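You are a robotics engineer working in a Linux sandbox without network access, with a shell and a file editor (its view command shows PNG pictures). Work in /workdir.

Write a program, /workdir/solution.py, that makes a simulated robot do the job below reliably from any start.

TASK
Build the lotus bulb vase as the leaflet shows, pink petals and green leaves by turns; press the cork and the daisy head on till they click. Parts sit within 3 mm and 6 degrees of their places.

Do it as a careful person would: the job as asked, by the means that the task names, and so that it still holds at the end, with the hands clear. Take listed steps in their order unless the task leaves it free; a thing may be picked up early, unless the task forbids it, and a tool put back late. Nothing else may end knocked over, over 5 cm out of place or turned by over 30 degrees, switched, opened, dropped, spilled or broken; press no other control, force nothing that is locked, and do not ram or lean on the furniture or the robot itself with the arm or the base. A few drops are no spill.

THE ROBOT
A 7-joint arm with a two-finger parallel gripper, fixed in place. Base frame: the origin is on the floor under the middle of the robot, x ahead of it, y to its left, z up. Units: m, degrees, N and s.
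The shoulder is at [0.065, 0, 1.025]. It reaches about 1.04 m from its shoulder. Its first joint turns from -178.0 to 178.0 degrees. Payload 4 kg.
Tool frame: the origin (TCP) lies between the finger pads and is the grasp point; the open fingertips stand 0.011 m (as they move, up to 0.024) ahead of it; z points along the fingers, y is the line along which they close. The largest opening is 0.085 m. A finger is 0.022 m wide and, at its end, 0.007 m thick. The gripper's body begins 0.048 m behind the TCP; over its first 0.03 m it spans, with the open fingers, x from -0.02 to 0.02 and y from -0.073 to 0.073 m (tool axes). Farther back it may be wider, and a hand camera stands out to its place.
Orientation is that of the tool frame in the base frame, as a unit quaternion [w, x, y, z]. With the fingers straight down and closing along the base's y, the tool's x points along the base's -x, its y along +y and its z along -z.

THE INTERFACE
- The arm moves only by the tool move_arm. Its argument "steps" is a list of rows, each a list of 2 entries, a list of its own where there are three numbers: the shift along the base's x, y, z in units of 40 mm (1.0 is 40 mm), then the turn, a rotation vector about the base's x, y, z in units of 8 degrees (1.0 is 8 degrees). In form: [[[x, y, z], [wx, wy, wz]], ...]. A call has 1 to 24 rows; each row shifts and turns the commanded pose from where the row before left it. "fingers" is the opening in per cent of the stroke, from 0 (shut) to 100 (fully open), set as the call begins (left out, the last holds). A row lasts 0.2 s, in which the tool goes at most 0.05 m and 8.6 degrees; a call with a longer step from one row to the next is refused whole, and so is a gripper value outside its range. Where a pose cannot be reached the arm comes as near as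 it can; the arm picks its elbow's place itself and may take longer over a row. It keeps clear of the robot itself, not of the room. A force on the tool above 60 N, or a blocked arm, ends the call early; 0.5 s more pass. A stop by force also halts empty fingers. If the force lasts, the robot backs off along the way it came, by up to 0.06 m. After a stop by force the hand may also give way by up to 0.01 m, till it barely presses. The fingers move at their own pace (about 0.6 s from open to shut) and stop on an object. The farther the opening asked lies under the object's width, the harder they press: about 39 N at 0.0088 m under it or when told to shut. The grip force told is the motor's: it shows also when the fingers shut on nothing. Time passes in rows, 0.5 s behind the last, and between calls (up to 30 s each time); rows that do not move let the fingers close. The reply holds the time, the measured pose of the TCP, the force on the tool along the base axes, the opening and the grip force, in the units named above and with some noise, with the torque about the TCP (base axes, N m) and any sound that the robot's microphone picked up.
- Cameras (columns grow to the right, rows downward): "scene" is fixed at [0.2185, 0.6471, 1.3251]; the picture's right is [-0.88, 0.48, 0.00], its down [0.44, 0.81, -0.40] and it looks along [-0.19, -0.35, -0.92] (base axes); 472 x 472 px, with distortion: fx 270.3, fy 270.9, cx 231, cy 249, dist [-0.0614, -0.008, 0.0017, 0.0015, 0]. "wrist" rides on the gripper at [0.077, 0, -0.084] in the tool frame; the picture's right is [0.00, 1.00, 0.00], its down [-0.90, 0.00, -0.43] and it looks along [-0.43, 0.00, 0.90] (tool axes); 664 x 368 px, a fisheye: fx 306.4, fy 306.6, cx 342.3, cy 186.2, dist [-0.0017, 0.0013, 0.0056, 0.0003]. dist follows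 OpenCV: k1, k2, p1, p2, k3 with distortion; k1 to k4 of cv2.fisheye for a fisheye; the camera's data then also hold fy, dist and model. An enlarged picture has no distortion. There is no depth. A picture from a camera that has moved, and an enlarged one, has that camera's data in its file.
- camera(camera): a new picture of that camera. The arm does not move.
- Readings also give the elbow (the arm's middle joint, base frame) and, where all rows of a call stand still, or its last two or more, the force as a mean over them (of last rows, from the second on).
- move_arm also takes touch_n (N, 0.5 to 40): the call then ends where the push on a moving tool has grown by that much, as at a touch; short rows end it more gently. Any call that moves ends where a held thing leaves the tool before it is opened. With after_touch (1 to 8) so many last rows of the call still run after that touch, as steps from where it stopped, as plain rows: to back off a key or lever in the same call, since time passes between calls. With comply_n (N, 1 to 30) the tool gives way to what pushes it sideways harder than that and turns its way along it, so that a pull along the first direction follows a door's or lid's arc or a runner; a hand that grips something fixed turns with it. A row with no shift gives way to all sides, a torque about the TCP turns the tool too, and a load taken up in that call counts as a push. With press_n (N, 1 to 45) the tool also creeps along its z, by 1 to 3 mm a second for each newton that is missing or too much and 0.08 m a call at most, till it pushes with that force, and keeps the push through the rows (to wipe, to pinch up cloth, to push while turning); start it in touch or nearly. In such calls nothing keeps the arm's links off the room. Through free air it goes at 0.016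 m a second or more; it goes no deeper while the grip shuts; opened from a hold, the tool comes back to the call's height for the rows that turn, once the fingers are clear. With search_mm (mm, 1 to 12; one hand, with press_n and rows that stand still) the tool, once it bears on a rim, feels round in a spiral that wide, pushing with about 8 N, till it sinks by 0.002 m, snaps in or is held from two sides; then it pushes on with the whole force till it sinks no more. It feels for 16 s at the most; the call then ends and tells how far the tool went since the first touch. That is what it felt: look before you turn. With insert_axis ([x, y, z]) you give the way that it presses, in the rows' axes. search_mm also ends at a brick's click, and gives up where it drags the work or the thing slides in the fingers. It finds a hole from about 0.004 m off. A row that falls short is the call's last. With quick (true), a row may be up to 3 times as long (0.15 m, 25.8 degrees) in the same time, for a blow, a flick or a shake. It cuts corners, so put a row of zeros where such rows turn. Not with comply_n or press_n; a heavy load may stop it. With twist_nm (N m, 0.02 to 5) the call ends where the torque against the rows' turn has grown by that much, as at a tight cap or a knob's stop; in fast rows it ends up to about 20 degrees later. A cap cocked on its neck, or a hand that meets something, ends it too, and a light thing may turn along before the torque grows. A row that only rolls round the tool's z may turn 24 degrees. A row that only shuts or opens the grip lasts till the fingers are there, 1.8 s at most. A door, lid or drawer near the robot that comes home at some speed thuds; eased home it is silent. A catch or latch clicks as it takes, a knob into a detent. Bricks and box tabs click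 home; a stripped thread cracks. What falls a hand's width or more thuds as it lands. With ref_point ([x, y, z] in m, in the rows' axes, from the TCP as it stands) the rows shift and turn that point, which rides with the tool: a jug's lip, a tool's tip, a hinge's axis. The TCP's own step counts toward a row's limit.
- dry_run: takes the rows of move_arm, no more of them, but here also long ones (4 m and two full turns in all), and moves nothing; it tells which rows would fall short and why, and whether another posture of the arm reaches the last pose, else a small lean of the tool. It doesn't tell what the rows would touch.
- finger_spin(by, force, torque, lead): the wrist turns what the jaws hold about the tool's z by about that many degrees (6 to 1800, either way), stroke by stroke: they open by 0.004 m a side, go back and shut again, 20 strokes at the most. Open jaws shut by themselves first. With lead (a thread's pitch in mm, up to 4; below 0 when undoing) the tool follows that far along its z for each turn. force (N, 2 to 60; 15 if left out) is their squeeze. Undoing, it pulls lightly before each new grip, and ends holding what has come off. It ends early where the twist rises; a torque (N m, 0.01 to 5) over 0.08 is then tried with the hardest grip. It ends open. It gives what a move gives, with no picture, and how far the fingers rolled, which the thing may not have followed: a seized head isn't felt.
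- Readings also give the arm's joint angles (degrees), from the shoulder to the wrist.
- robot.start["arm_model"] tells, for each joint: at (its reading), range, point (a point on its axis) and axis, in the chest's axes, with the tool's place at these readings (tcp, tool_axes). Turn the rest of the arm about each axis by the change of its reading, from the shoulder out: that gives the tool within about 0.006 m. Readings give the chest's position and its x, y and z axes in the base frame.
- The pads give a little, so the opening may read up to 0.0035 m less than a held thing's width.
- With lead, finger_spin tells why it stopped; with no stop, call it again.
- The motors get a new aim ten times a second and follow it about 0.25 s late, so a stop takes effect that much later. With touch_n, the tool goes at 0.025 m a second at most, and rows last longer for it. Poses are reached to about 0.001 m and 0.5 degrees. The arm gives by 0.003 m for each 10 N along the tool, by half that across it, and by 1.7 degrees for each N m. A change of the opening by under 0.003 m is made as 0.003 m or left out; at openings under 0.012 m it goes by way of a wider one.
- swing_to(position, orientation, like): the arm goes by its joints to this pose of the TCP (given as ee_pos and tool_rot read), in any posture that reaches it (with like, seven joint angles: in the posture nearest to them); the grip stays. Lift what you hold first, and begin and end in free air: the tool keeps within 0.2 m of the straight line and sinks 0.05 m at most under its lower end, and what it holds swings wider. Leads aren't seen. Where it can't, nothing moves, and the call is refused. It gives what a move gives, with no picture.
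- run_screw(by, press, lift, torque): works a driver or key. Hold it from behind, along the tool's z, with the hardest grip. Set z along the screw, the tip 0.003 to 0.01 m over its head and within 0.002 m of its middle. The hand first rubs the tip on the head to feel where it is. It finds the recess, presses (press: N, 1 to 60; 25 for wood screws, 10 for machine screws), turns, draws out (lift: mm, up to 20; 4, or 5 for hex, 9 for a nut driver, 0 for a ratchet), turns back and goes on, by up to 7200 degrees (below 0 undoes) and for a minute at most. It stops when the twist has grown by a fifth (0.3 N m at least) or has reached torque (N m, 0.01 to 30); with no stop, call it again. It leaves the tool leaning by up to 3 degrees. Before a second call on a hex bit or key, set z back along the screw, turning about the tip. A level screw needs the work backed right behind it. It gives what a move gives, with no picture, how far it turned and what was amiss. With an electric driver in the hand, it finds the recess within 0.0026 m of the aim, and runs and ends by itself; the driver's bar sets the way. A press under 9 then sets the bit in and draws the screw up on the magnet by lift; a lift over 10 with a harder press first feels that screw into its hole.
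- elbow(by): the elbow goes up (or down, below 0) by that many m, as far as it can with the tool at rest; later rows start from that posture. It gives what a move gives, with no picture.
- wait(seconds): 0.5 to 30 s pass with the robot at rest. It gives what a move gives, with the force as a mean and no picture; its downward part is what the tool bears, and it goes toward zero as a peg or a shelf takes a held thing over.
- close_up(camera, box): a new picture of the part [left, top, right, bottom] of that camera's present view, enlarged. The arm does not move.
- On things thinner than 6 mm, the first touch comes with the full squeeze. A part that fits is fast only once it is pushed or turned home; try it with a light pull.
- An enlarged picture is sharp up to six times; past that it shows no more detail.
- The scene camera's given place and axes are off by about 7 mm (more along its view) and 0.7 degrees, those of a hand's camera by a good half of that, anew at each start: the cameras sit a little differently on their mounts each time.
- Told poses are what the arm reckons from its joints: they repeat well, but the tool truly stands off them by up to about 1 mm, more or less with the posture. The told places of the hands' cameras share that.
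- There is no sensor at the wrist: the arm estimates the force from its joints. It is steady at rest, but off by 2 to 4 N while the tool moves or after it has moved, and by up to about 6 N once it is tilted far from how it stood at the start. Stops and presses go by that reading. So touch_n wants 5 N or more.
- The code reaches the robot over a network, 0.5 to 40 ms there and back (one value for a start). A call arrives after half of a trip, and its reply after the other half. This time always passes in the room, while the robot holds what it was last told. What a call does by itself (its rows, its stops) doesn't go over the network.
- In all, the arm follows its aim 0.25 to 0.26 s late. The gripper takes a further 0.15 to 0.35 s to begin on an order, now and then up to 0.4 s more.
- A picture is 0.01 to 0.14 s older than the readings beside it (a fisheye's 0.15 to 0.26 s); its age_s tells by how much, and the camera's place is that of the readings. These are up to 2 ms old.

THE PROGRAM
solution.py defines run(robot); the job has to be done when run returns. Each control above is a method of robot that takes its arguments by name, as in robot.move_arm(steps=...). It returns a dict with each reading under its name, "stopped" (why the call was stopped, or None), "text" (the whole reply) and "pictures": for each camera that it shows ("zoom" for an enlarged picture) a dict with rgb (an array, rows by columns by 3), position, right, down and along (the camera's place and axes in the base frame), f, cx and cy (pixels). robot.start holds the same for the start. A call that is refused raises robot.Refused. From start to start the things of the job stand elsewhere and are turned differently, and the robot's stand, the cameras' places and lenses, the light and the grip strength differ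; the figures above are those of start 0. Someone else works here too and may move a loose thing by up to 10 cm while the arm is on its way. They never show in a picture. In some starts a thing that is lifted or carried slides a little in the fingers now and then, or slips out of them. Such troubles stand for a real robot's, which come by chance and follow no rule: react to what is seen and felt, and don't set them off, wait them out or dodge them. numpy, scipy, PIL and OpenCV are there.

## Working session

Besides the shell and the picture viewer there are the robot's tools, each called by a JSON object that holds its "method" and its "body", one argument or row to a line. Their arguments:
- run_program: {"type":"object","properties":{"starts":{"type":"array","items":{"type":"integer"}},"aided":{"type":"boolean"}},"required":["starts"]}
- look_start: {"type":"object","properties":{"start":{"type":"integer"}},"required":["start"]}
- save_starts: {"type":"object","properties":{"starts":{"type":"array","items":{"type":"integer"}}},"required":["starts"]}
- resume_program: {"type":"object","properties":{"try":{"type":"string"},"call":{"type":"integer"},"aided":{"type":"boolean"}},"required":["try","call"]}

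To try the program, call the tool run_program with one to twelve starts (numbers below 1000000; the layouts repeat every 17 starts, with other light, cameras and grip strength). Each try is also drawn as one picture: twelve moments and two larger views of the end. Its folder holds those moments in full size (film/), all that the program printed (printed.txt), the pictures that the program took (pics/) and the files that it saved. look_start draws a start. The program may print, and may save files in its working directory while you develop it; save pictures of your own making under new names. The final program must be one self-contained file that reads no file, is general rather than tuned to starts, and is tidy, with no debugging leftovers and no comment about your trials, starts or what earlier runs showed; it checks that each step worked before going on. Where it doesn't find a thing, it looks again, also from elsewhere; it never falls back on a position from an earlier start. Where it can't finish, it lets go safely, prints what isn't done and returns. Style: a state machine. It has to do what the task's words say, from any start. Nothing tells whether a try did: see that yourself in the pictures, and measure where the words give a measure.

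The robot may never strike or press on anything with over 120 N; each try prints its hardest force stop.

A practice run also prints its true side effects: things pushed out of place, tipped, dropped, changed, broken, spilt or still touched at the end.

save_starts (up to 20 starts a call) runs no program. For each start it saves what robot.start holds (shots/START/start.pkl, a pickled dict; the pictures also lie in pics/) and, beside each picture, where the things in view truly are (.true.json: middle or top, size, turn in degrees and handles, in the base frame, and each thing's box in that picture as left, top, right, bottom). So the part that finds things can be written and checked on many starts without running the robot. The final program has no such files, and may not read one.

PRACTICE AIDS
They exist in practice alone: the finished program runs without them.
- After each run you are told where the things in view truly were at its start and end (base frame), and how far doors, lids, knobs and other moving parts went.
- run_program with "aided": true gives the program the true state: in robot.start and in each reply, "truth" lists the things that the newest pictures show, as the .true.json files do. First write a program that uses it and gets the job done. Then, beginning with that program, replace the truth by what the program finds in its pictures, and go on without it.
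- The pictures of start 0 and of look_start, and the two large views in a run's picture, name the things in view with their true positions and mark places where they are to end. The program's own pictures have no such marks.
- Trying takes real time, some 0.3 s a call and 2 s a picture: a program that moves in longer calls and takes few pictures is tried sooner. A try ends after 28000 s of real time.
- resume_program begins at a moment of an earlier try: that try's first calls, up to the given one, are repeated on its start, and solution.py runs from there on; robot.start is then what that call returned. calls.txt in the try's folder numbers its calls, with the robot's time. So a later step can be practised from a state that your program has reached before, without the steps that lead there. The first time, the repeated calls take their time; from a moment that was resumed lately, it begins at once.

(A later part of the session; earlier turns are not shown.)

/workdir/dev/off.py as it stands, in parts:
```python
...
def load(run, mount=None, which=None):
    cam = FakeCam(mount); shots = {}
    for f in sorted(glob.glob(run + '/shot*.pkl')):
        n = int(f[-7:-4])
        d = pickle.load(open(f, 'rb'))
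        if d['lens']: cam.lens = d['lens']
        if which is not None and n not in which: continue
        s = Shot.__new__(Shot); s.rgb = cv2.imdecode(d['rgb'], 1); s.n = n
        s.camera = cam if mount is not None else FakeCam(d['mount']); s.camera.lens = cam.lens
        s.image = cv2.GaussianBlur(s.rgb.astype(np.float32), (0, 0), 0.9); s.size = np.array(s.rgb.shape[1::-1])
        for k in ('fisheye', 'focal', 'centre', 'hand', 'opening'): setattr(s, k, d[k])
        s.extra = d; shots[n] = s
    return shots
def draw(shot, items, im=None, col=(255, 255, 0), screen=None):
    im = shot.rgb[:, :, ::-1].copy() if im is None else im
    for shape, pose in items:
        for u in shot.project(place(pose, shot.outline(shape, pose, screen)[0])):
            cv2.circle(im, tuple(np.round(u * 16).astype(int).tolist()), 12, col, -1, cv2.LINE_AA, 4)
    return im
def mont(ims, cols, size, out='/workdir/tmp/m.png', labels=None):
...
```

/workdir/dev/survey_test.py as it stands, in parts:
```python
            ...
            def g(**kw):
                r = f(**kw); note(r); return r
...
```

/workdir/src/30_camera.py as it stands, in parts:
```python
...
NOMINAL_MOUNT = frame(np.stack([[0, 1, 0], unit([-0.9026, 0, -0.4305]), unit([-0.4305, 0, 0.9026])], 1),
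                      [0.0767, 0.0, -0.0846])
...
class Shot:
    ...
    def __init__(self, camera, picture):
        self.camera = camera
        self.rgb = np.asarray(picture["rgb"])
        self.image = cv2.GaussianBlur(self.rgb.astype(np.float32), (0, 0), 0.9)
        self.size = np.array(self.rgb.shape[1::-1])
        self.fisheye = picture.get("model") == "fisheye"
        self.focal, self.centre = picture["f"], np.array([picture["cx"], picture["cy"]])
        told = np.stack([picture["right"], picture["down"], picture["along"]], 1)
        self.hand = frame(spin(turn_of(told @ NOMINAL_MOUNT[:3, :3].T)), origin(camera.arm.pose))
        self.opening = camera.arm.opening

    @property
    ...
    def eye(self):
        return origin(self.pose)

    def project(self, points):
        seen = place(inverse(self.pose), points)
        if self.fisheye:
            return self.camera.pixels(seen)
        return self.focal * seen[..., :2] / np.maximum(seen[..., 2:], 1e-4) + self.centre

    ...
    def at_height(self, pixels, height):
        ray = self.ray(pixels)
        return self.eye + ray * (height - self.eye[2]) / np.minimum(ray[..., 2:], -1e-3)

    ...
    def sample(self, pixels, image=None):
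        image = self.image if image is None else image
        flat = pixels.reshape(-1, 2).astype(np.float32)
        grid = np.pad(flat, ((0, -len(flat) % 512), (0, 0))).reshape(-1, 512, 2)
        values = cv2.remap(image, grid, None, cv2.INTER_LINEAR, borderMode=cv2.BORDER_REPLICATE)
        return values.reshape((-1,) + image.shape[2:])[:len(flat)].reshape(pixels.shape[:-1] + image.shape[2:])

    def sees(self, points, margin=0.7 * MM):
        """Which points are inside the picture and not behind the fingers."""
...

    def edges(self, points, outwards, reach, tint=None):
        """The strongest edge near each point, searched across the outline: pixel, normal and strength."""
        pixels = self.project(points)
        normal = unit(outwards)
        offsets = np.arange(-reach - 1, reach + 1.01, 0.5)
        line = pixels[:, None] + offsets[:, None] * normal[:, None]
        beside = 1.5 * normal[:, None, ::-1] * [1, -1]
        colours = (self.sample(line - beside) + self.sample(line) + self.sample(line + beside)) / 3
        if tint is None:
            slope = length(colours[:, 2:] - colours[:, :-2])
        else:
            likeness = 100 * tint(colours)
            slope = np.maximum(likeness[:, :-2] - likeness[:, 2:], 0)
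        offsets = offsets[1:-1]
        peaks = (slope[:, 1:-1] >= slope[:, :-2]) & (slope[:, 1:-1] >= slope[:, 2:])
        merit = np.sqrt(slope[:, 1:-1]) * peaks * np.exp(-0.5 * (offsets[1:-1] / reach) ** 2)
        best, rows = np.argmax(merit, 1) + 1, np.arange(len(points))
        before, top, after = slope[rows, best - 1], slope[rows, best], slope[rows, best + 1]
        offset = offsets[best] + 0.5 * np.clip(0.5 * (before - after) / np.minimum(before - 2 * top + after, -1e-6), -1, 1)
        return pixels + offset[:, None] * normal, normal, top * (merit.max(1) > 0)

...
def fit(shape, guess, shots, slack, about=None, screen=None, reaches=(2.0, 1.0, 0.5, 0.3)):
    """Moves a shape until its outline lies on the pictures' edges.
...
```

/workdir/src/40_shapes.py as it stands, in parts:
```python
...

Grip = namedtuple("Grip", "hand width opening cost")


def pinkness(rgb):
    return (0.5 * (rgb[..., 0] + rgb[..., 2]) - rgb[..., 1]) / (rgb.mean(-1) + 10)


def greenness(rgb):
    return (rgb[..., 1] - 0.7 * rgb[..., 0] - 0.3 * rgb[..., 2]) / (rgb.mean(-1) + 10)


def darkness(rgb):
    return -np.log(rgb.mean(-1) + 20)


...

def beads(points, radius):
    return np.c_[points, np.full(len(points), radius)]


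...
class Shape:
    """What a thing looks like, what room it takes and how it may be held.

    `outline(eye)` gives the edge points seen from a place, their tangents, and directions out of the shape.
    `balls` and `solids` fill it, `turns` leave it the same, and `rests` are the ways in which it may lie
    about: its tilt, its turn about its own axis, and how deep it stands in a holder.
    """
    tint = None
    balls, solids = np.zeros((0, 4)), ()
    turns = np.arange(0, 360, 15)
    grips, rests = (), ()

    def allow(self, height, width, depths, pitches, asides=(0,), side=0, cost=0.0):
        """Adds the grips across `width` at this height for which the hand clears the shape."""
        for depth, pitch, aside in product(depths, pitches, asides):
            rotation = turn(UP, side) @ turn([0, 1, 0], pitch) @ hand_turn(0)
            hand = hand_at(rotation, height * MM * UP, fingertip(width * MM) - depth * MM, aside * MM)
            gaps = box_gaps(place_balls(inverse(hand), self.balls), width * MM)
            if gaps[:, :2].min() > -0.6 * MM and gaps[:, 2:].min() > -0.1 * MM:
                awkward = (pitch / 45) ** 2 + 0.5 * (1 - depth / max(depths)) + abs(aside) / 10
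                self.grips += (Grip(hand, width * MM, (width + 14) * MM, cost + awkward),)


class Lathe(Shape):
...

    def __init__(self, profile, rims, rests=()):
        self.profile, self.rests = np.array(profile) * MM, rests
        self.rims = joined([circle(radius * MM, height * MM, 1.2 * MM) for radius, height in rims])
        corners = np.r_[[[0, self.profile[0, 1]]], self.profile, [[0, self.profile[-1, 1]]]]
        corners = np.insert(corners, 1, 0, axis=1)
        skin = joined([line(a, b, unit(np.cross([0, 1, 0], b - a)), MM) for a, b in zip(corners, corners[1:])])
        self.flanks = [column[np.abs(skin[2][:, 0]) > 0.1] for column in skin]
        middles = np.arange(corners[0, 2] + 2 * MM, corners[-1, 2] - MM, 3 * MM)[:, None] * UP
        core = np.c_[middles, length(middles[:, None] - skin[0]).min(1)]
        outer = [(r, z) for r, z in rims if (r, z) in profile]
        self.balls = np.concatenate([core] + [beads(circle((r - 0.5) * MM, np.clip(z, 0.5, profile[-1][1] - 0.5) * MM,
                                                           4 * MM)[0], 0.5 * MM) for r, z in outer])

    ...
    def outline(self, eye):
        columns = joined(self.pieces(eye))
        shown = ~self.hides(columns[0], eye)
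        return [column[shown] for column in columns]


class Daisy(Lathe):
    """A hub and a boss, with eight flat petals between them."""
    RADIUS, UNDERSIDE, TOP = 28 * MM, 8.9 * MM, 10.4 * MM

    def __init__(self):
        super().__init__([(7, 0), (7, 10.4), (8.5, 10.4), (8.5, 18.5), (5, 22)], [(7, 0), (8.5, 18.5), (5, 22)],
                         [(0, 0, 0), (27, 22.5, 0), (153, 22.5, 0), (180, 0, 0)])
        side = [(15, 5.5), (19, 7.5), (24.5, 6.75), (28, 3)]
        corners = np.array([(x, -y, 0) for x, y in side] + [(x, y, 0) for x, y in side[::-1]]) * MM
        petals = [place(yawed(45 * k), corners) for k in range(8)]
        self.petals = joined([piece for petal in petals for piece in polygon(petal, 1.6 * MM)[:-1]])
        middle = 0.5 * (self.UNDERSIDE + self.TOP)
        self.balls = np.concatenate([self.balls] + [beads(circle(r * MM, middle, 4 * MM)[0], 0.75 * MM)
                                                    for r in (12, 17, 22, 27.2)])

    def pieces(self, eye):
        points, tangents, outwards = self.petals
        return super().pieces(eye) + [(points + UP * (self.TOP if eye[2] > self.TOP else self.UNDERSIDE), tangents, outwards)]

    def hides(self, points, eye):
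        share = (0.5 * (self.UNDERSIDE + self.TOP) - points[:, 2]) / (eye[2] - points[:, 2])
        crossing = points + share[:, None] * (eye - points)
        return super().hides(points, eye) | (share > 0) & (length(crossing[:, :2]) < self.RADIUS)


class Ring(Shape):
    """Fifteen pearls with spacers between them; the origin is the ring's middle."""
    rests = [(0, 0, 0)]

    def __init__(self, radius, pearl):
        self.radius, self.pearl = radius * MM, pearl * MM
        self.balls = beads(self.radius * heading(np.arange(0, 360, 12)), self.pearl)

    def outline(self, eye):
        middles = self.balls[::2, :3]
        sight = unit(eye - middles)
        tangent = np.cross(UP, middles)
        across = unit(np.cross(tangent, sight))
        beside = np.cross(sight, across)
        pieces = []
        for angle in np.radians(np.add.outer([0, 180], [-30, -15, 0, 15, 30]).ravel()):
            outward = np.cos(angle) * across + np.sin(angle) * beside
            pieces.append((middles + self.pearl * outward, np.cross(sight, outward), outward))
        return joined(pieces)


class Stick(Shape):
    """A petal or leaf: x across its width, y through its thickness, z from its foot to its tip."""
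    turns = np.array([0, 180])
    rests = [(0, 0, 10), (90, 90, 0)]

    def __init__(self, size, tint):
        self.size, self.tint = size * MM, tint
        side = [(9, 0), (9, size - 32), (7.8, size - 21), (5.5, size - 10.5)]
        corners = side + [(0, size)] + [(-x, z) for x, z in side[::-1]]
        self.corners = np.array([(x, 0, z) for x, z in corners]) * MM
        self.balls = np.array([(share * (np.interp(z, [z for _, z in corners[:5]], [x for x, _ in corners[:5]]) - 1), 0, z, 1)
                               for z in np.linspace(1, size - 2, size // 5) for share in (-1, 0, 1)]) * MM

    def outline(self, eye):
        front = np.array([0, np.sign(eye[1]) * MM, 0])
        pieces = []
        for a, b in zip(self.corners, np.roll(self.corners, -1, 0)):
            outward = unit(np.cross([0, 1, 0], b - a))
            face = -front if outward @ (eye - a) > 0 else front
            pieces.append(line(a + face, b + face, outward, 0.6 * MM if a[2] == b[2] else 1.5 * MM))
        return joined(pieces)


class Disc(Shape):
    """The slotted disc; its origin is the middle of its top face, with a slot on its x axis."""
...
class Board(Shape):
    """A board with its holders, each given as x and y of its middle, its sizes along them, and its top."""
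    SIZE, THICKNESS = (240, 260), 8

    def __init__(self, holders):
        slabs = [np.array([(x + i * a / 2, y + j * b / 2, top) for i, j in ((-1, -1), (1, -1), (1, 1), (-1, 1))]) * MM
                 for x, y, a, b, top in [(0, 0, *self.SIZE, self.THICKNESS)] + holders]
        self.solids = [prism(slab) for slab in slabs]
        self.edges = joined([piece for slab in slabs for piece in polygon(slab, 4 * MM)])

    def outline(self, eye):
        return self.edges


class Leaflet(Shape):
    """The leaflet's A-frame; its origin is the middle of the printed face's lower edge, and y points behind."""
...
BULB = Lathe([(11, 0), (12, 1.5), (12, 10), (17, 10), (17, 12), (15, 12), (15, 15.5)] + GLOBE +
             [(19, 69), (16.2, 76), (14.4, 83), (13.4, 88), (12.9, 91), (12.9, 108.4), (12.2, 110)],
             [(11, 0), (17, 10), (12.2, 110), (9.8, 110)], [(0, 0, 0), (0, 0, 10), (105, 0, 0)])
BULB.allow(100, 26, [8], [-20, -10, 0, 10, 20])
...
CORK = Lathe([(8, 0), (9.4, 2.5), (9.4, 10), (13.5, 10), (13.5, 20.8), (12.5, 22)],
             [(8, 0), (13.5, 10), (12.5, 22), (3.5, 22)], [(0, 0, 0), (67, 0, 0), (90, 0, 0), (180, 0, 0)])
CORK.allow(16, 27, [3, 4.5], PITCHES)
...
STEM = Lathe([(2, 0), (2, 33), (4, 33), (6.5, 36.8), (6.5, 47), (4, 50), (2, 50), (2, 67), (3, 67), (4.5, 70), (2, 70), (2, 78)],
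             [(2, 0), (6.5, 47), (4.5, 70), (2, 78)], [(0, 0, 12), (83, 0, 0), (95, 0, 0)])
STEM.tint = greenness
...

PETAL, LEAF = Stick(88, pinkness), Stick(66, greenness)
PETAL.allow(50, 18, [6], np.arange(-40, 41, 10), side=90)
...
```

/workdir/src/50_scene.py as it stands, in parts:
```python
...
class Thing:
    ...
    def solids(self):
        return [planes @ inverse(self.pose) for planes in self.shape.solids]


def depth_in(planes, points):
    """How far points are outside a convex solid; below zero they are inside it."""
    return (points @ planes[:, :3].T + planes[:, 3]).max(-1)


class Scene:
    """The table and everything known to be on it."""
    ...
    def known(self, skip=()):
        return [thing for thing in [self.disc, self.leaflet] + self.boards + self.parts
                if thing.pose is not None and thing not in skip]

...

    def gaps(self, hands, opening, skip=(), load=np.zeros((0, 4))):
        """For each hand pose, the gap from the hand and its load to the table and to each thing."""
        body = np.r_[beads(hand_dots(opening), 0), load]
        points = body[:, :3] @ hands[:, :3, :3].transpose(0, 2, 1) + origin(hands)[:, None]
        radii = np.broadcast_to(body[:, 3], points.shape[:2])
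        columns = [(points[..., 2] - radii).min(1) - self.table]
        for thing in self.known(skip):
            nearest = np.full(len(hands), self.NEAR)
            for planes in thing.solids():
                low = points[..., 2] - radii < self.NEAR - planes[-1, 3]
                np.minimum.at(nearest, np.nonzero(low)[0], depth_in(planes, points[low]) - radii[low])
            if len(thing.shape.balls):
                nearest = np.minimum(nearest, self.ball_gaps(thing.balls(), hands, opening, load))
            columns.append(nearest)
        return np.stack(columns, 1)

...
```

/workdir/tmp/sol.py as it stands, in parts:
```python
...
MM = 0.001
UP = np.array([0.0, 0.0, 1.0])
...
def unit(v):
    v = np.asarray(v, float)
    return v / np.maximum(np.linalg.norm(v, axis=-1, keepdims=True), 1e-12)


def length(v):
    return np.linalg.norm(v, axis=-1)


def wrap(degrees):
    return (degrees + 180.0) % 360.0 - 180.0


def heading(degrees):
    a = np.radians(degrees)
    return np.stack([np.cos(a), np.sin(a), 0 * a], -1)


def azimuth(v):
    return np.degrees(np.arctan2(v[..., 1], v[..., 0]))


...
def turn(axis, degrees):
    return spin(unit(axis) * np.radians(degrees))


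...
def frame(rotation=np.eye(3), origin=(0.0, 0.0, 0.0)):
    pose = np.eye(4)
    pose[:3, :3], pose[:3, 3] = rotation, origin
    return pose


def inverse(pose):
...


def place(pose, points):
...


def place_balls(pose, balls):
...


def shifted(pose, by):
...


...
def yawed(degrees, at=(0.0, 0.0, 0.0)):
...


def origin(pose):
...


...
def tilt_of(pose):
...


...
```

View /workdir/tmp/m.png

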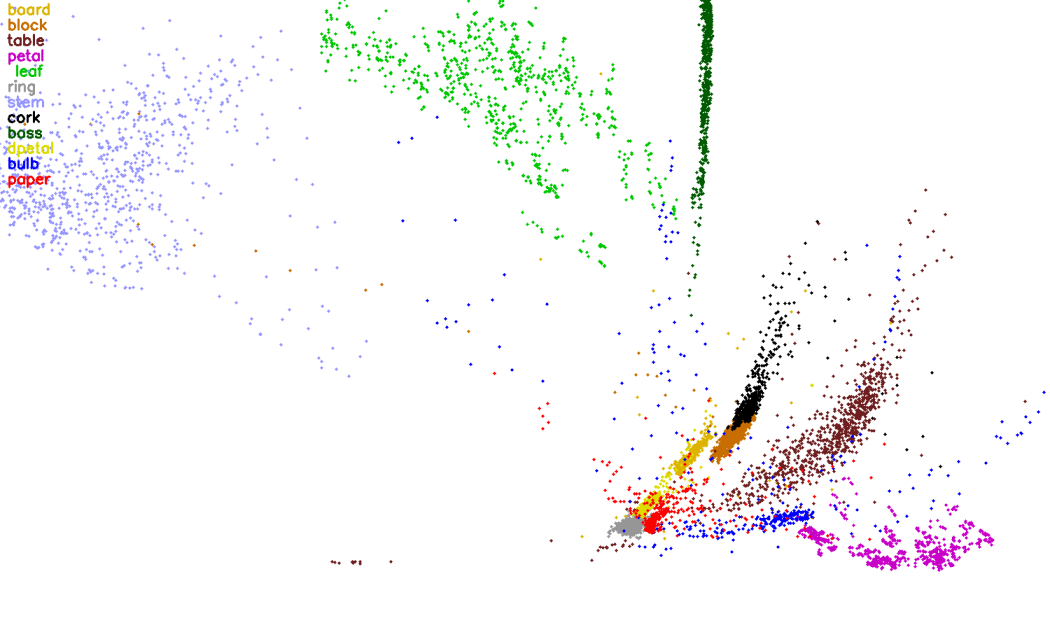

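```bash
cd /workdir; python3 - <<'E'
s=open('src/40_shapes.py').read()
s=s.replace('''Grip = namedtuple("Grip", "hand width opening cost")
''','''Grip = namedtuple("Grip", "hand width opening cost")

# Colours, as ranges of log(red / green), log(green / blue) and log(green), measured against the disc's white.
PINK = ((0.33, 1.1), (-0.4, 0.04), (-1.8, 0.1))
LEAF_GREEN = ((-0.85, 0.07), (0.9, 3.0), (-1.8, 0.0))
STEM_GREEN = ((-2.5, -0.6), (0.6, 3.0), (-1.8, 0.2))
YELLOW = ((0.08, 0.32), (1.0, 3.5), (-0.9, 0.5))
TAN = ((0.245, 0.44), (0.45, 1.3), (-1.6, 0.1))
SALMON = ((0.18, 0.55), (-0.08, 0.16), (-0.75, 0.5))
WHITE = ((-0.1, 0.09), (-0.12, 0.15), (-1.0, 0.6))
BLACK = ((-1.5, 1.5), (-1.5, 1.5), (-5.0, -1.7))
PALE_WOOD = ((0.06, 0.32), (0.18, 0.6), (-0.8, 0.5))
''')
s=s.replace('''    about: its tilt, its turn about its own axis, and how deep it stands in a holder.
    """
    tint = None
''','''    about: its tilt, its turn about its own axis, and how deep it stands in a holder.  `marks` are sets of
    points inside it with the colour that shows there; it is first noticed by the first set.
    """
    tint, marks = None, ()
''')
s=s.replace('''def beads(points, radius):''','''def core(radius, *heights):
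    """Points in and round the axis, for a shape's marks."""
    return MM * np.concatenate([np.r_[[height * UP], radius * heading(np.arange(0, 360, 60)) + height * UP]
                                for height in heights])


def beads(points, radius):''')
s=s.replace('''        core = np.c_[middles, length(middles[:, None] - skin[0]).min(1)]''','''        inner = np.c_[middles, length(middles[:, None] - skin[0]).min(1)]''').replace("np.concatenate([core] + [beads(","np.concatenate([inner] + [beads(")
s=s.replace('''    def __init__(self, profile, rims, rests=()):
        self.profile, self.rests = np.array(profile) * MM, rests
''','''    def __init__(self, profile, rims, rests, marks):
        self.profile, self.rests, self.marks = np.array(profile) * MM, rests, marks
''')
s=s.replace('''                         [(0, 0, 0), (27, 22.5, 0), (153, 22.5, 0), (180, 0, 0)])''','''                         [(0, 0, 0), (27, 22.5, 0), (153, 22.5, 0), (180, 0, 0)],
                         [(WHITE, MM * (21 * heading(np.arange(0, 360, 45)) + 10 * UP))])''')
s=s.replace('''        self.balls = beads(self.radius * heading(np.arange(0, 360, 12)), self.pearl)
''','''        self.balls = beads(self.radius * heading(np.arange(0, 360, 12)), self.pearl)
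        self.marks = [(WHITE, self.balls[::2, :3])]
''')
s=s.replace('''    rests = [(0, 0, 10), (90, 90, 0)]

    def __init__(self, size, tint):
        self.size, self.tint = size * MM, tint
''','''    rests = [(0, 0, 10), (3, 90, 10), (90, 90, 0)]

    def __init__(self, size, tint, colour):
        self.size, self.tint = size * MM, tint
        self.marks = [(colour, MM * np.array(list(product((-5, 0, 5), [0], np.linspace(16, size - 14, 6)))))]
''')
s=s.replace("[(0, 0, 0), (0, 0, 10), (105, 0, 0)])","[(0, 0, 0), (0, 0, 10), (105, 0, 0)],\n             [(SALMON, core(20, 32, 51)), (BLACK, core(5, 102))])")
s=s.replace("[(0, 0, 0), (67, 0, 0), (90, 0, 0), (180, 0, 0)])","[(0, 0, 0), (67, 0, 0), (90, 0, 0), (180, 0, 0)],\n             [(TAN, np.r_[core(6, 4), core(10, 13, 19)])])")
s=s.replace("[(0, 0, 12), (83, 0, 0), (95, 0, 0)])","[(0, 0, 12), (83, 0, 0), (95, 0, 0)],\n             [(STEM_GREEN, np.r_[core(4, 39, 45), core(0.5, 22, 62)])])")
s=s.replace("Stick(88, pinkness), Stick(66, greenness)","Stick(88, pinkness, PINK), Stick(66, greenness, LEAF_GREEN)")
open('src/40_shapes.py','w').write(s)
E
cat > src/55_finder.py <<'E'


# ------------------------------------------------------------------------------------ finding

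Sighting = namedtuple("Sighting", "merit pose")


def likeness(rgb, white, colour):
    """From 0 to 1, how well each pixel lies in a colour's ranges."""
    red, green, blue = np.moveaxis(np.log((rgb + 6) / (white + 6)), -1, 0)
    margins = [np.minimum(value - low, high - value) / softness
               for value, (low, high), softness in zip((red - green, green - blue, green), colour, (0.04, 0.06, 0.2))]
    return np.clip(0.5 + np.min(margins, 0), 0, 1).astype(np.float32)


def level(pose):
    return frame(origin=origin(pose))


class Map:
    """Pictures laid out on a level plane, seen from above; rows run along the base's y."""

    def __init__(self, shots, middle, half, step):
        self.step = step
        offsets = np.arange(-half, half, step)
        self.points = middle + np.stack([*np.meshgrid(offsets, offsets), np.zeros((len(offsets),) * 2)], -1)
        weights, total = 1e-6, 0.0
        for shot in shots:
            pixels = shot.project(self.points)
            weight = shot.sample(pixels, shot.unhidden()) * (0.3 / length(self.points - shot.eye)) ** 6
            weights, total = weights + weight, total + weight[..., None] * shot.sample(pixels)
        self.seen = (weights > 2e-6).astype(np.float32)
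        self.rgb = (total / weights[..., None]).astype(np.float32)

    def stencil(self, half):
        offsets = np.arange(-int(half / self.step), int(half / self.step) + 1) * self.step
        return np.stack([*np.meshgrid(offsets, offsets), np.zeros((len(offsets),) * 2)], -1)

    @staticmethod
    def mean(image, weights):
        return cv2.filter2D(image, -1, (weights / np.abs(weights).sum()).astype(np.float32), borderType=cv2.BORDER_CONSTANT)

    def best_stamp(self, image, patches, yaws, allowed=1.0):
        """Where a set of rectangles (x0, x1, y0, y1, sign) matches an image best."""
        signed, best = (2 * image - 1) * self.seen, Sighting(-np.inf, None)
        stencil = self.stencil(np.abs(patches)[:, :4].max() * 1.45)
        for yaw in yaws:
            x, y, _ = np.moveaxis(stencil @ turn(UP, yaw), -1, 0)
            inside = [(x > x0) & (x < x1) & (y > y0) & (y < y1) for x0, x1, y0, y1, _ in patches]
            merit = allowed * self.mean(signed, sum(patch[4] * mask / mask.sum() for patch, mask in zip(patches, inside)))
            if merit.max() > best.merit:
                best = Sighting(merit.max(), yawed(yaw, self.points.reshape(-1, 3)[merit.argmax()]))
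        return best


def spot_disc(shot, middle, half, heights):
    """The place that looks most like eight dark slots on an even face."""
    best = Sighting(0.0, None)
    for height in heights:
        above = Map([shot], np.r_[middle[:2], height], half, 2 * MM)
        dark, stencil = darkness(above.rgb), above.stencil(Disc.RADIUS)
        off = np.abs(length(stencil) - Disc.SLOT_RADIUS)
        ring, face = np.exp(-0.5 * (off / (1.5 * MM)) ** 2), (off > 6 * MM) & (off < 20 * MM)
        wave = [above.mean(dark, ring * part(np.radians(8 * azimuth(stencil)))) for part in (np.cos, np.sin)]
        rough = np.sqrt(np.maximum(above.mean(dark ** 2, face) - above.mean(dark, face) ** 2, 0))
        merit = np.hypot(*wave) / (rough + 0.1) * (above.mean(above.seen, face) > 0.9)
        at = np.unravel_index(merit.argmax(), merit.shape)
        if merit[at] > best.merit:
            best = Sighting(merit[at], yawed(np.degrees(np.arctan2(wave[1][at], wave[0][at])) / 8, above.points[at]))
    return best


def spot_boards(shots, scene, white):
    above = Map(shots, origin(scene.disc.pose) + (Board.THICKNESS * MM - Disc.THICKNESS) * UP, 0.6, 4 * MM)
    wood, allowed = likeness(above.rgb, white, PALE_WOOD), 1.0
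    patches = [(-0.12, 0.12, -0.12, 0.12, 4), (-0.15, -0.13, -0.12, 0.12, -1), (0.13, 0.15, -0.12, 0.12, -1),
               (-0.12, 0.12, -0.15, -0.13, -1), (-0.12, 0.12, 0.13, 0.15, -1)]
    found = []
    for _ in scene.boards:
        rough = above.best_stamp(wood, patches, range(0, 90, 3), allowed).pose
        allowed = allowed * (length(above.points - origin(rough)) > 0.22)
        guesses = [shifted(rough @ yawed(yaw), -Board.THICKNESS * MM * UP) for yaw in range(0, 360, 90)]
        found.append([max((fit(board.shape, guess, shots, (8, 8, 0.1, 0.01, 0.01, 3), reaches=(12, 8, 4, 2, 1))[::-1]
                           for guess in guesses), key=lambda result: result[0]) for board in scene.boards])
    straight, crossed = (found[0][0], found[1][1]), (found[1][0], found[0][1])
    return [Sighting(*result) for result in max(straight, crossed, key=lambda pair: pair[0][0] + pair[1][0])]


def spot_leaflet(shots, scene, white, shoulder):
    """The leaflet stands behind the disc and faces the robot."""
    middle = origin(scene.disc.pose) - Disc.THICKNESS * UP
    above = Map(shots, middle, 0.6, 4 * MM)
    away, half = azimuth(middle - shoulder), Leaflet.WIDTH / 2
    patches = [(-half, half, 0, 0.03, 3), (-half, half, -0.02, 0, -3),
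               (-half - 0.03, -half, -0.01, 0.015, -1), (half, half + 0.03, -0.01, 0.015, -1)]
    rough = above.best_stamp(likeness(above.rgb, white, WHITE), patches, away - 90 + np.arange(-45, 46, 2.5),
                             (above.points - middle) @ heading(away) > 0)
    pose, support = fit(scene.leaflet.shape, rough.pose, shots, (10, 10, 0.1, 0.01, 0.01, 2), reaches=(12, 8, 4, 2, 1))
    return Sighting(rough.merit, pose)


class Sketch:
    """A shot reduced to what the search for parts needs: colours, and the directions of its edges."""
    PIXELS_PER_METRE = 2000

    def __init__(self, shot, scene, white):
        self.shot, self.scene, self.white = shot, scene, white
        self.shrink = min(1.0, self.PIXELS_PER_METRE / shot.scale(shot.at_height(shot.size / 2, scene.table + 0.025)))
        self.rgb = cv2.resize(shot.image, None, fx=self.shrink, fy=self.shrink, interpolation=cv2.INTER_AREA)
        dx, dy = (cv2.Sobel(np.log(self.rgb + 25), -1, *order) / 8 for order in ((1, 0), (0, 1)))
        tensor = np.stack([(dx * dx - dy * dy).sum(2), (2 * dx * dy).sum(2), (dx * dx + dy * dy).sum(2)], -1)
        self.grain = cv2.GaussianBlur(tensor[..., :2] / (tensor[..., 2:] + 0.002), (0, 0), 1.3)
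        self.colour = lru_cache(None)(lambda colour: likeness(self.rgb, white, colour))

    def read(self, image, pixels):
        return self.shot.sample((pixels + 0.5) * self.shrink - 0.5, image)

    def seeds(self, shape):
        """Pixels round which the shape's first colour gathers."""
        colour, points = shape.marks[0]
        radii = length(points - points.mean(0))
        scale = self.shrink * self.shot.scale(self.shot.at_height(self.shot.size / 2, self.scene.table + 0.025))
        hollow = radii.min() > 0.8 * radii.max()
        distance = length(np.moveaxis(np.mgrid[-70:71, -70:71], 0, -1)) / scale
        kernel = np.exp(-0.5 * ((distance - hollow * radii.mean()) / (3 * MM if hollow else min(0.6 * radii.mean(), 0.012))) ** 2)
        gathered = Map.mean(self.colour(colour), kernel)
        if hollow:
            gathered -= Map.mean(self.colour(colour), distance < 0.5 * radii.mean()) / 2
        peaks = np.argwhere((gathered == ndimage.maximum_filter(gathered, int(0.024 * scale))) & (gathered > 0.15))
        peaks = peaks[np.argsort(-gathered[tuple(peaks.T)])][:12]
        return (peaks[:, ::-1] + 0.5) / self.shrink - 0.5

    def merits(self, shape, pose, shifts, floor):
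        """How well the shape's outline and colours match the picture, for each shift of it in pixels."""
        shot = self.shot
        points, tangents, _ = (column[::2] for column in shape.outline(place(inverse(pose), shot.eye)))
        points, tangents = place(pose, points), tangents @ pose[:3, :3].T
        shown = (points[:, 2] > floor - MM) & (shot.sample(shot.project(points), shot.unhidden()) > 0.5)
        if shown.sum() < 0.4 * len(points):
            return np.zeros(len(shifts))
        pixels = shot.project(points[shown])
        tx, ty = unit(shot.project(points[shown] + 1e-4 * tangents[shown]) - pixels).T
        edges = (self.read(self.grain, pixels + shifts[:, None]) * np.stack([ty * ty - tx * tx, -2 * tx * ty], 1)).sum(2).mean(1)
        return edges + 0.3 * self.colouring(shape, pose, shifts)

    def colouring(self, shape, pose, shifts=np.zeros((1, 2))):
        return np.mean([self.read(self.colour(colour), self.shot.project(place(pose, points)) + shifts[:, None]).mean(1)
                        for colour, points in shape.marks], 0)

    def posed(self, shape, rotation, pixel, floor, sunk):
        """The shape resting at this level, with the middle of its first marks behind a pixel."""
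        balls = place_balls(frame(rotation), shape.balls)
        middle = rotation @ shape.marks[0][1].mean(0)
        height = floor - sunk * MM - (balls[:, 2] - balls[:, 3]).min() + middle[2]
        return frame(rotation, self.shot.at_height(pixel, height) - middle)

    def recognise(self, shape, pixel, screen):
        """The resting pose near a seed that explains the picture best."""
        shot, scene = self.shot, self.scene
        middle = shape.marks[0][1].mean(0)
        spread = np.arange(-12, 12.1, 1.2) * MM * shot.scale(shot.at_height(pixel, scene.table + 0.025))
        shifts = np.array(list(product(spread, spread)))
        candidates = []
        for tilt, twist, sunk in shape.rests:
            guesses = []
            for yaw in np.arange(0, 360, 10) if tilt % 180 else shape.spins:
                rotation = turn(UP, yaw) @ turn([0, 1, 0], tilt) @ turn(UP, twist)
                floor = scene.table + (Board.HOLDER if sunk else Board.THICKNESS) * MM
                merits = self.merits(shape, self.posed(shape, rotation, pixel, floor, sunk), shifts, floor)
                guesses.append((merits.max(), rotation, pixel + shifts[merits.argmax()], floor, sunk))
            candidates += sorted(guesses, key=lambda guess: -guess[0])[:2]
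        best = Sighting(0.0, None)
        for rough, rotation, at, floor, sunk in sorted(candidates, key=lambda guess: -guess[0])[:3]:
            balls = place_balls(self.posed(shape, rotation, at, floor, sunk), shape.balls)
            low = balls[balls[:, 2] - balls[:, 3] < floor + 4 * MM, :3]
            for floor in np.unique(scene.floor(low[:, None] + core(7, 0)).round(4)):
                if sunk and floor < scene.table + 16 * MM:
                    continue
                guess = self.posed(shape, rotation, at, floor, sunk)
                lean = 2.0 if sunk else 0.7
                about = level(guess) if sunk else frame(origin=place(guess, middle))
                pose, support = fit(shape, guess, [shot], (3, 3, 0.5, lean, lean, 8), about, screen, (3, 2, 1, 0.5, 0.3))
                merit = support * min(1.0, 0.2 + 1.3 * self.colouring(shape, pose)[0])
                best = max(best, Sighting(merit, pose), key=lambda sighting: sighting.merit)
        return best

    def sightings(self, part, near=None, within=0.03):
        """Things in the picture that look like this part and are not some other known thing."""
        shot, scene = self.shot, self.scene
        screen, found = scene.screen(part), []
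        for pixel in self.seeds(part.shape):
            ray = shot.ray(pixel)
            path = shot.eye + ray * np.linspace(0, (scene.table - shot.eye[2]) / min(ray[2], -0.2), 200)[:, None]
            if near is not None and length(path - near).min() > within or scene.claims(path, part):
                continue
            found.append(self.recognise(part.shape, pixel, screen))
        return [sighting for sighting in found if sighting.pose is not None]
E
python3 - <<'E'
s=open('src/30_camera.py').read()
s=s.replace('''    def edges(self, points''','''    def unhidden(self):
        """A picture that is 1 where the view passes the fingers, and 0 on them and at the rim."""
        if self.mask is None:
            pixels = np.moveaxis(np.mgrid[2:self.size[1]:6, 2:self.size[0]:6][::-1], 0, -1)
            seen = self.sees(self.eye + self.ray(pixels.reshape(-1, 2)), 2 * MM).reshape(pixels.shape[:2])
            self.mask = cv2.resize(seen.astype(np.float32), tuple(self.size.tolist()), interpolation=cv2.INTER_NEAREST)
            self.mask[-3:], self.mask[:, -3:] = 0, 0
        return self.mask

    def edges(self, points''')
s=s.replace('''        self.opening = camera.arm.opening
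''','''        self.opening, self.mask = camera.arm.opening, None
''')
open('src/30_camera.py','w').write(s)
s=open('src/40_shapes.py').read()
s=s.replace("    turns = np.arange(0, 360, 15)\n","    turns, spins = np.arange(0, 360, 15), [0]\n")
s=s.replace("    RADIUS, UNDERSIDE, TOP = 28 * MM, 8.9 * MM, 10.4 * MM\n","    RADIUS, UNDERSIDE, TOP = 28 * MM, 8.9 * MM, 10.4 * MM\n    spins = np.arange(0, 45, 5)\n")
s=s.replace("    rests = [(0, 0, 0)]\n","    rests, spins = [(0, 0, 0)], np.arange(0, 24, 4)\n")
s=s.replace("    turns = np.array([0, 180])\n","    turns, spins = np.array([0, 180]), np.arange(0, 180, 10)\n")
s=s.replace("SIZE, THICKNESS = (240, 260), 8","SIZE, THICKNESS, HOLDER = (240, 260), 8, 19")
open('src/40_shapes.py','w').write(s)
s=open('src/50_scene.py').read()
s=s.replace('''    def gaps(self, hands''','''    def claims(self, path, part):
        """Whether a line of sight ends on the leaflet, on the bulb or on another part of the same kind."""
        for thing in self.known([part]):
            if thing is self.leaflet and depth_in(thing.solids()[0], path).min() < -Leaflet.MARGIN:
                return True
            if thing.shape in (BULB, part.shape):
                balls = thing.balls()
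                if (length(path[:, None] - balls[:, :3]) - np.maximum(balls[:, 3], 4 * MM)).min() < 0:
                    return True
        return False

    def gaps(self, hands''')
open('src/50_scene.py','w').write(s)
s=open('dev/off.py').read()
s=s.replace("s.extra = d;","s.extra = d; s.mask = None;")
open('dev/off.py','w').write(s)
E
cat > t.py <<'E'
from dev.off import *
runs=sorted(glob.glob('runs/016_*'))+['runs/015_start22']
for r in runs:
    T,D,M,sh=pickle.load(open(r+'/truth.pkl','rb')); S=load(r,NOMINAL_MOUNT); t0=time.time()
    d=spot_disc(S[1],S[1].at_height(S[1].size/2,.78),.45,np.arange(.69,.9,.015)); t1=time.time()
    z=[spot_disc(S[n],origin(d.pose),.1,d.pose[2,3]+np.arange(-.02,.021,.005)) for n in (4,5)]
    print(r[-2:],'disc %.2f'%d.merit,(origin(d.pose)-origin(D))*1000,'%.1f'%(wrap(8*(azimuth(d.pose[:3,0])-azimuth(D[:3,0])))/8),[(round(float(q.merit),2),(origin(q.pose)-origin(D))*1000) for q in z[:1]],end=' ')
    S=load(r,M); sc=Scene(); sc.disc.pose=D; sc.table=D[2,3]-.02
    w=np.median(S[4].sample(S[4].project(place(D,.035*heading(np.arange(0,360,10))))),0); W=[S[1],S[2],S[3]]; t2=time.time()
    B=spot_boards(W,sc,w); t3=time.time(); L=spot_leaflet(W,sc,w,sh); t4=time.time()
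    for b,k in zip(B+[L],('petal board','trimm','leaflet')):
        t=[t for t in T if k in t['name']]
        if t: t=t[0]; c=place(b.pose,[0,.0965*(k=='leaflet'),0]); print('|%.2f'%b.merit,(c-t['centre'])[:2]*1000,'%.1f'%wrap(azimuth(b.pose[:3,0])-t['yaw']),end=' ')
    print()
    pickle.dump((B,L,w),open(r+'/fixed.pkl','wb'))
print(t1-t0,t3-t2,t4-t3)
E
python3 t.py
```

```text
17 disc 0.85 [ 3.25  0.94 -0.15] -0.3 [(2.97, array([-0.75, -1.06, -5.15]))] |0.85 [0.29 1.98] -0.1 |0.72 [0.77 1.79] -0.1 
18 disc 1.01 [-5.07  2.07  0.21] -0.5 [(3.52, array([-1.07, -7.93, -4.79]))] |0.92 [-0.5  1.9] -179.7 |0.83 [0.71 1.17] 0.3 
19 disc 1.00 [-3.12 -0.81 -0.35] -0.9 [(3.45, array([-7.12, -0.81, -5.35]))] |0.84 [-0.22  0.33] -180.0 |0.83 [ 0.12 -0.11] -0.1 
20 disc 1.00 [-1.59  4.15 -0.57] -0.6 [(3.38, array([-1.59,  0.15, -0.57]))] |0.92 [-1.29  0.79] 179.9 |0.76 [-1.46  1.36] 0.4 
23 disc 0.96 [-1.24 -6.67 -0.05] -0.6 [(3.63, array([-3.24, -2.67,  4.95]))] |0.89 [-0.39  1.59] -179.8 |0.77 [0.08 1.21] -0.5 |0.90 [2.52 1.43] -0.3 
24 disc 0.92 [ 2.28  0.5  15.35] -0.1 [(2.83, array([2.28, 4.5 , 5.35]))] |0.86 [0.04 1.03] 180.0 |0.80 [0.74 0.71] -0.1 
25 disc 1.00 [ 0.28 -3.32 -0.05] -0.3 [(3.59, array([ 0.28, -1.32, -0.05]))] |0.88 [-0.49 -0.48] 179.7 |0.83 [ 0.13 -0.43] -0.3 |0.91 [0.77 2.47] 0.2 
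27 disc 0.88 [ 1.45 -3.17  0.06] -0.4 [(3.12, array([-0.55,  0.83,  5.06]))] |0.91 [0.34 0.41] 179.6 |0.84 [0.5  1.15] 0.0 |0.92 [2.71 1.73] -0.2 
28 disc 0.79 [ -0.09   4.73 -15.22] -0.7 [(3.03, array([ -0.09,  -5.27, -10.22]))] |0.92 [-0.39  1.41] -179.8 |0.81 [0.32 1.7 ] -0.4 |0.88 [2.38 1.31] 0.3 
30 disc 0.81 [-2.31  1.8   0.32] -0.7 [(3.16, array([ 1.69, -2.2 ,  5.32]))] |0.83 [-0.48  2.14] -0.1 |0.82 [0.53 1.66] 0.1 
31 disc 0.84 [ 5.63  3.3  -0.26] -0.1 [(2.98, array([ 1.63, -0.7 , -5.26]))] |0.90 [0.19 0.49] 179.6 |0.87 [-0.2   0.45] -0.2 |0.90 [2.55 1.09] 0.0 
33 disc 1.14 [ 0.85  1.84 -0.3 ] -0.1 [(3.68, array([0.85, 3.84, 4.7 ]))] |0.93 [-0.24  0.93] -179.7 |0.86 [0.14 1.65] 0.1 |0.89 [2.68 2.6 ] -0.1 
22 disc 0.87 [-1.26 -1.82  0.61] -1.0 [(3.2, array([-1.26,  2.18, 10.61]))] |0.85 [1.99 2.03] -179.8 |0.81 [2.93 1.6 ] 0.1 |0.89 [4.46 4.05] 0.2 
1.4086050987243652 0.9537243843078613 0.32536959648132324
```

```bash
cd /workdir; cat > dev/parts_off.py <<'E'
from dev.off import *
runs=sorted(glob.glob('runs/016_*'))+['runs/015_start22']
if len(sys.argv)>1: runs=[r for r in runs if r[-2:] in sys.argv[1:]]
for r in runs:
    T,D,M,sh=pickle.load(open(r+'/truth.pkl','rb')); S=load(r,M); B,L,w=pickle.load(open(r+'/fixed.pkl','rb'))
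    sc=Scene(); sc.disc.pose=D; sc.table=D[2,3]-.02; sc.leaflet.pose=L.pose
    for b,q in zip(sc.boards,B): b.pose=q.pose
    K=[Sketch(S[n],sc,w) for n in range(9,15)]; t0=time.time(); out=r[-2:]; done=set(); ims=[k.shot.rgb[:,:,::-1].copy() for k in K]
    for p in sorted(sc.parts,key=lambda p:p.name!='bulb'):
        if p.name in done: continue
        done.add(p.name); t1=time.time()
        F=sorted([(f,i) for i,k in enumerate(K) for f in k.sightings(p)],key=lambda f:-f[0].merit); n=len(F)
        mid=p.shape.marks[0][1].mean(0); kept=[]
        for f,i in F:
            if all(length(place(f.pose,mid)-place(g.pose,mid))>.025 for g,_ in kept): kept.append((f,i))
        same=[q for q in sc.parts if q.name==p.name]; out+=f' |{p.name[:5]}'
        for q,(f,i) in zip(same,kept):
            q.pose=f.pose; b=q.balls(); c=place(f.pose,[0,0,.5*((p.shape.balls[:,2]+p.shape.balls[:,3]).max()+(p.shape.balls[:,2]-p.shape.balls[:,3]).min())])
            e=min([(length(c-t['centre'])*1000,abs(tilt_of(f.pose)-t['tilt'])) for t in T if p.name.split()[0] in t['name'] and 'board' not in t['name']]+[(99,0)])
            draw(K[i].shot,[(p.shape,f.pose)],ims[i])
            if len(same)==1 or e[0]>3 or f.merit<.6: out+=f' {f.merit:.2f}'+(f'(E{e[0]:.0f},{e[1]:.0f})' if e[0]>3 or e[1]>4 else '')
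        if len(kept)<len(same): out+=' MISSING'
        if len(kept)>len(same): out+=f' x{kept[len(same)][0].merit:.2f}'
    print(out,'%.0fs'%(time.time()-t0),flush=True)
mont(ims,3,520)
E
PYTHONPATH=. timeout 550 python3 dev/parts_off.py
```

```text
Traceback (most recent call last):
  File "/workdir/dev/parts_off.py", line 1, in <module>
    from dev.off import *
  File "/workdir/dev/off.py", line 5, in <module>
    from sol import *
  File "/workdir/tmp/sol.py", line 11, in <module>
    import cv2
ModuleNotFoundError: No module named 'cv2'
```

```bash
cd /workdir; sed -i '1s/.*/from off import */' dev/parts_off.py; timeout 570 python3 dev/parts_off.py
```

```text
17 |bulb 0.28(E14,0) x0.11 |large 0.89 x0.53 |small 0.65 x0.47 |cork 0.94 x0.60 |petal 0.98(E4,0) |leaf x0.26 |stem 0.72 |daisy 0.52 x0.40 48s
18 |bulb 0.56 x0.33 |large 0.89 x0.52 |small 0.75(E99,0) x0.71 |cork 0.90 x0.56 |petal |leaf x0.35 |stem 0.75 x0.52 |daisy 1.00 x0.49 48s
19 |bulb 0.73 x0.30 |large 0.92 x0.43 |small 0.62(E99,0) x0.60 |cork 0.68 x0.61 |petal 1.00(E3,3) |leaf x0.34 |stem 0.76 |daisy 0.43(E99,0) x0.35 74s
20 |bulb 0.35(E44,105) x0.22 |large 0.85 x0.58 |small 0.61 x0.60 |cork 0.93 x0.62 |petal |leaf x0.29 |stem 0.76 |daisy 0.98 x0.47 88s
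23 |bulb 0.61 x0.25 |large 0.88 x0.83 |small 0.92(E99,0) x0.87 |cork 0.78(E16,67) x0.56 |petal |leaf x0.42 |stem 0.69 |daisy 0.57 x0.39 69s
24 |bulb 0.26(E7,0) x0.17 |large 0.82 x0.34 |small 0.60(E99,0) x0.59 |cork 0.61(E5,180) x0.56 |petal 0.88(E3,2) |leaf x0.27 |stem 0.78 x0.27 |daisy 0.97 x0.33 67s
25 |bulb 0.32(E7,0) x0.23 |large 0.87 x0.58 |small 0.66(E99,0) x0.61 |cork 0.88 x0.46 |petal 1.00(E4,0) |leaf x0.28 |stem 0.75 |daisy 0.99 x0.41 72s
27 |bulb 0.43(E13,0) x0.20 |large 0.87 x0.60 |small 0.65(E99,0) x0.64 |cork 0.88 x0.61 |petal 0.99(E4,0) |leaf x0.37 |stem 0.65 x0.30 |daisy 0.97 x0.32 70s
```

```bash
cd /workdir; pgrep -af parts_off
timeout 300 python3 dev/parts_off.py 23
```

```text
23 |bulb 0.61 x0.25 |large 0.88 x0.83 |small 0.92(E99,0) x0.87 |cork 0.78(E16,67) x0.56 |petal |leaf x0.42 |stem 0.69 |daisy 0.57 x0.39 45s
```

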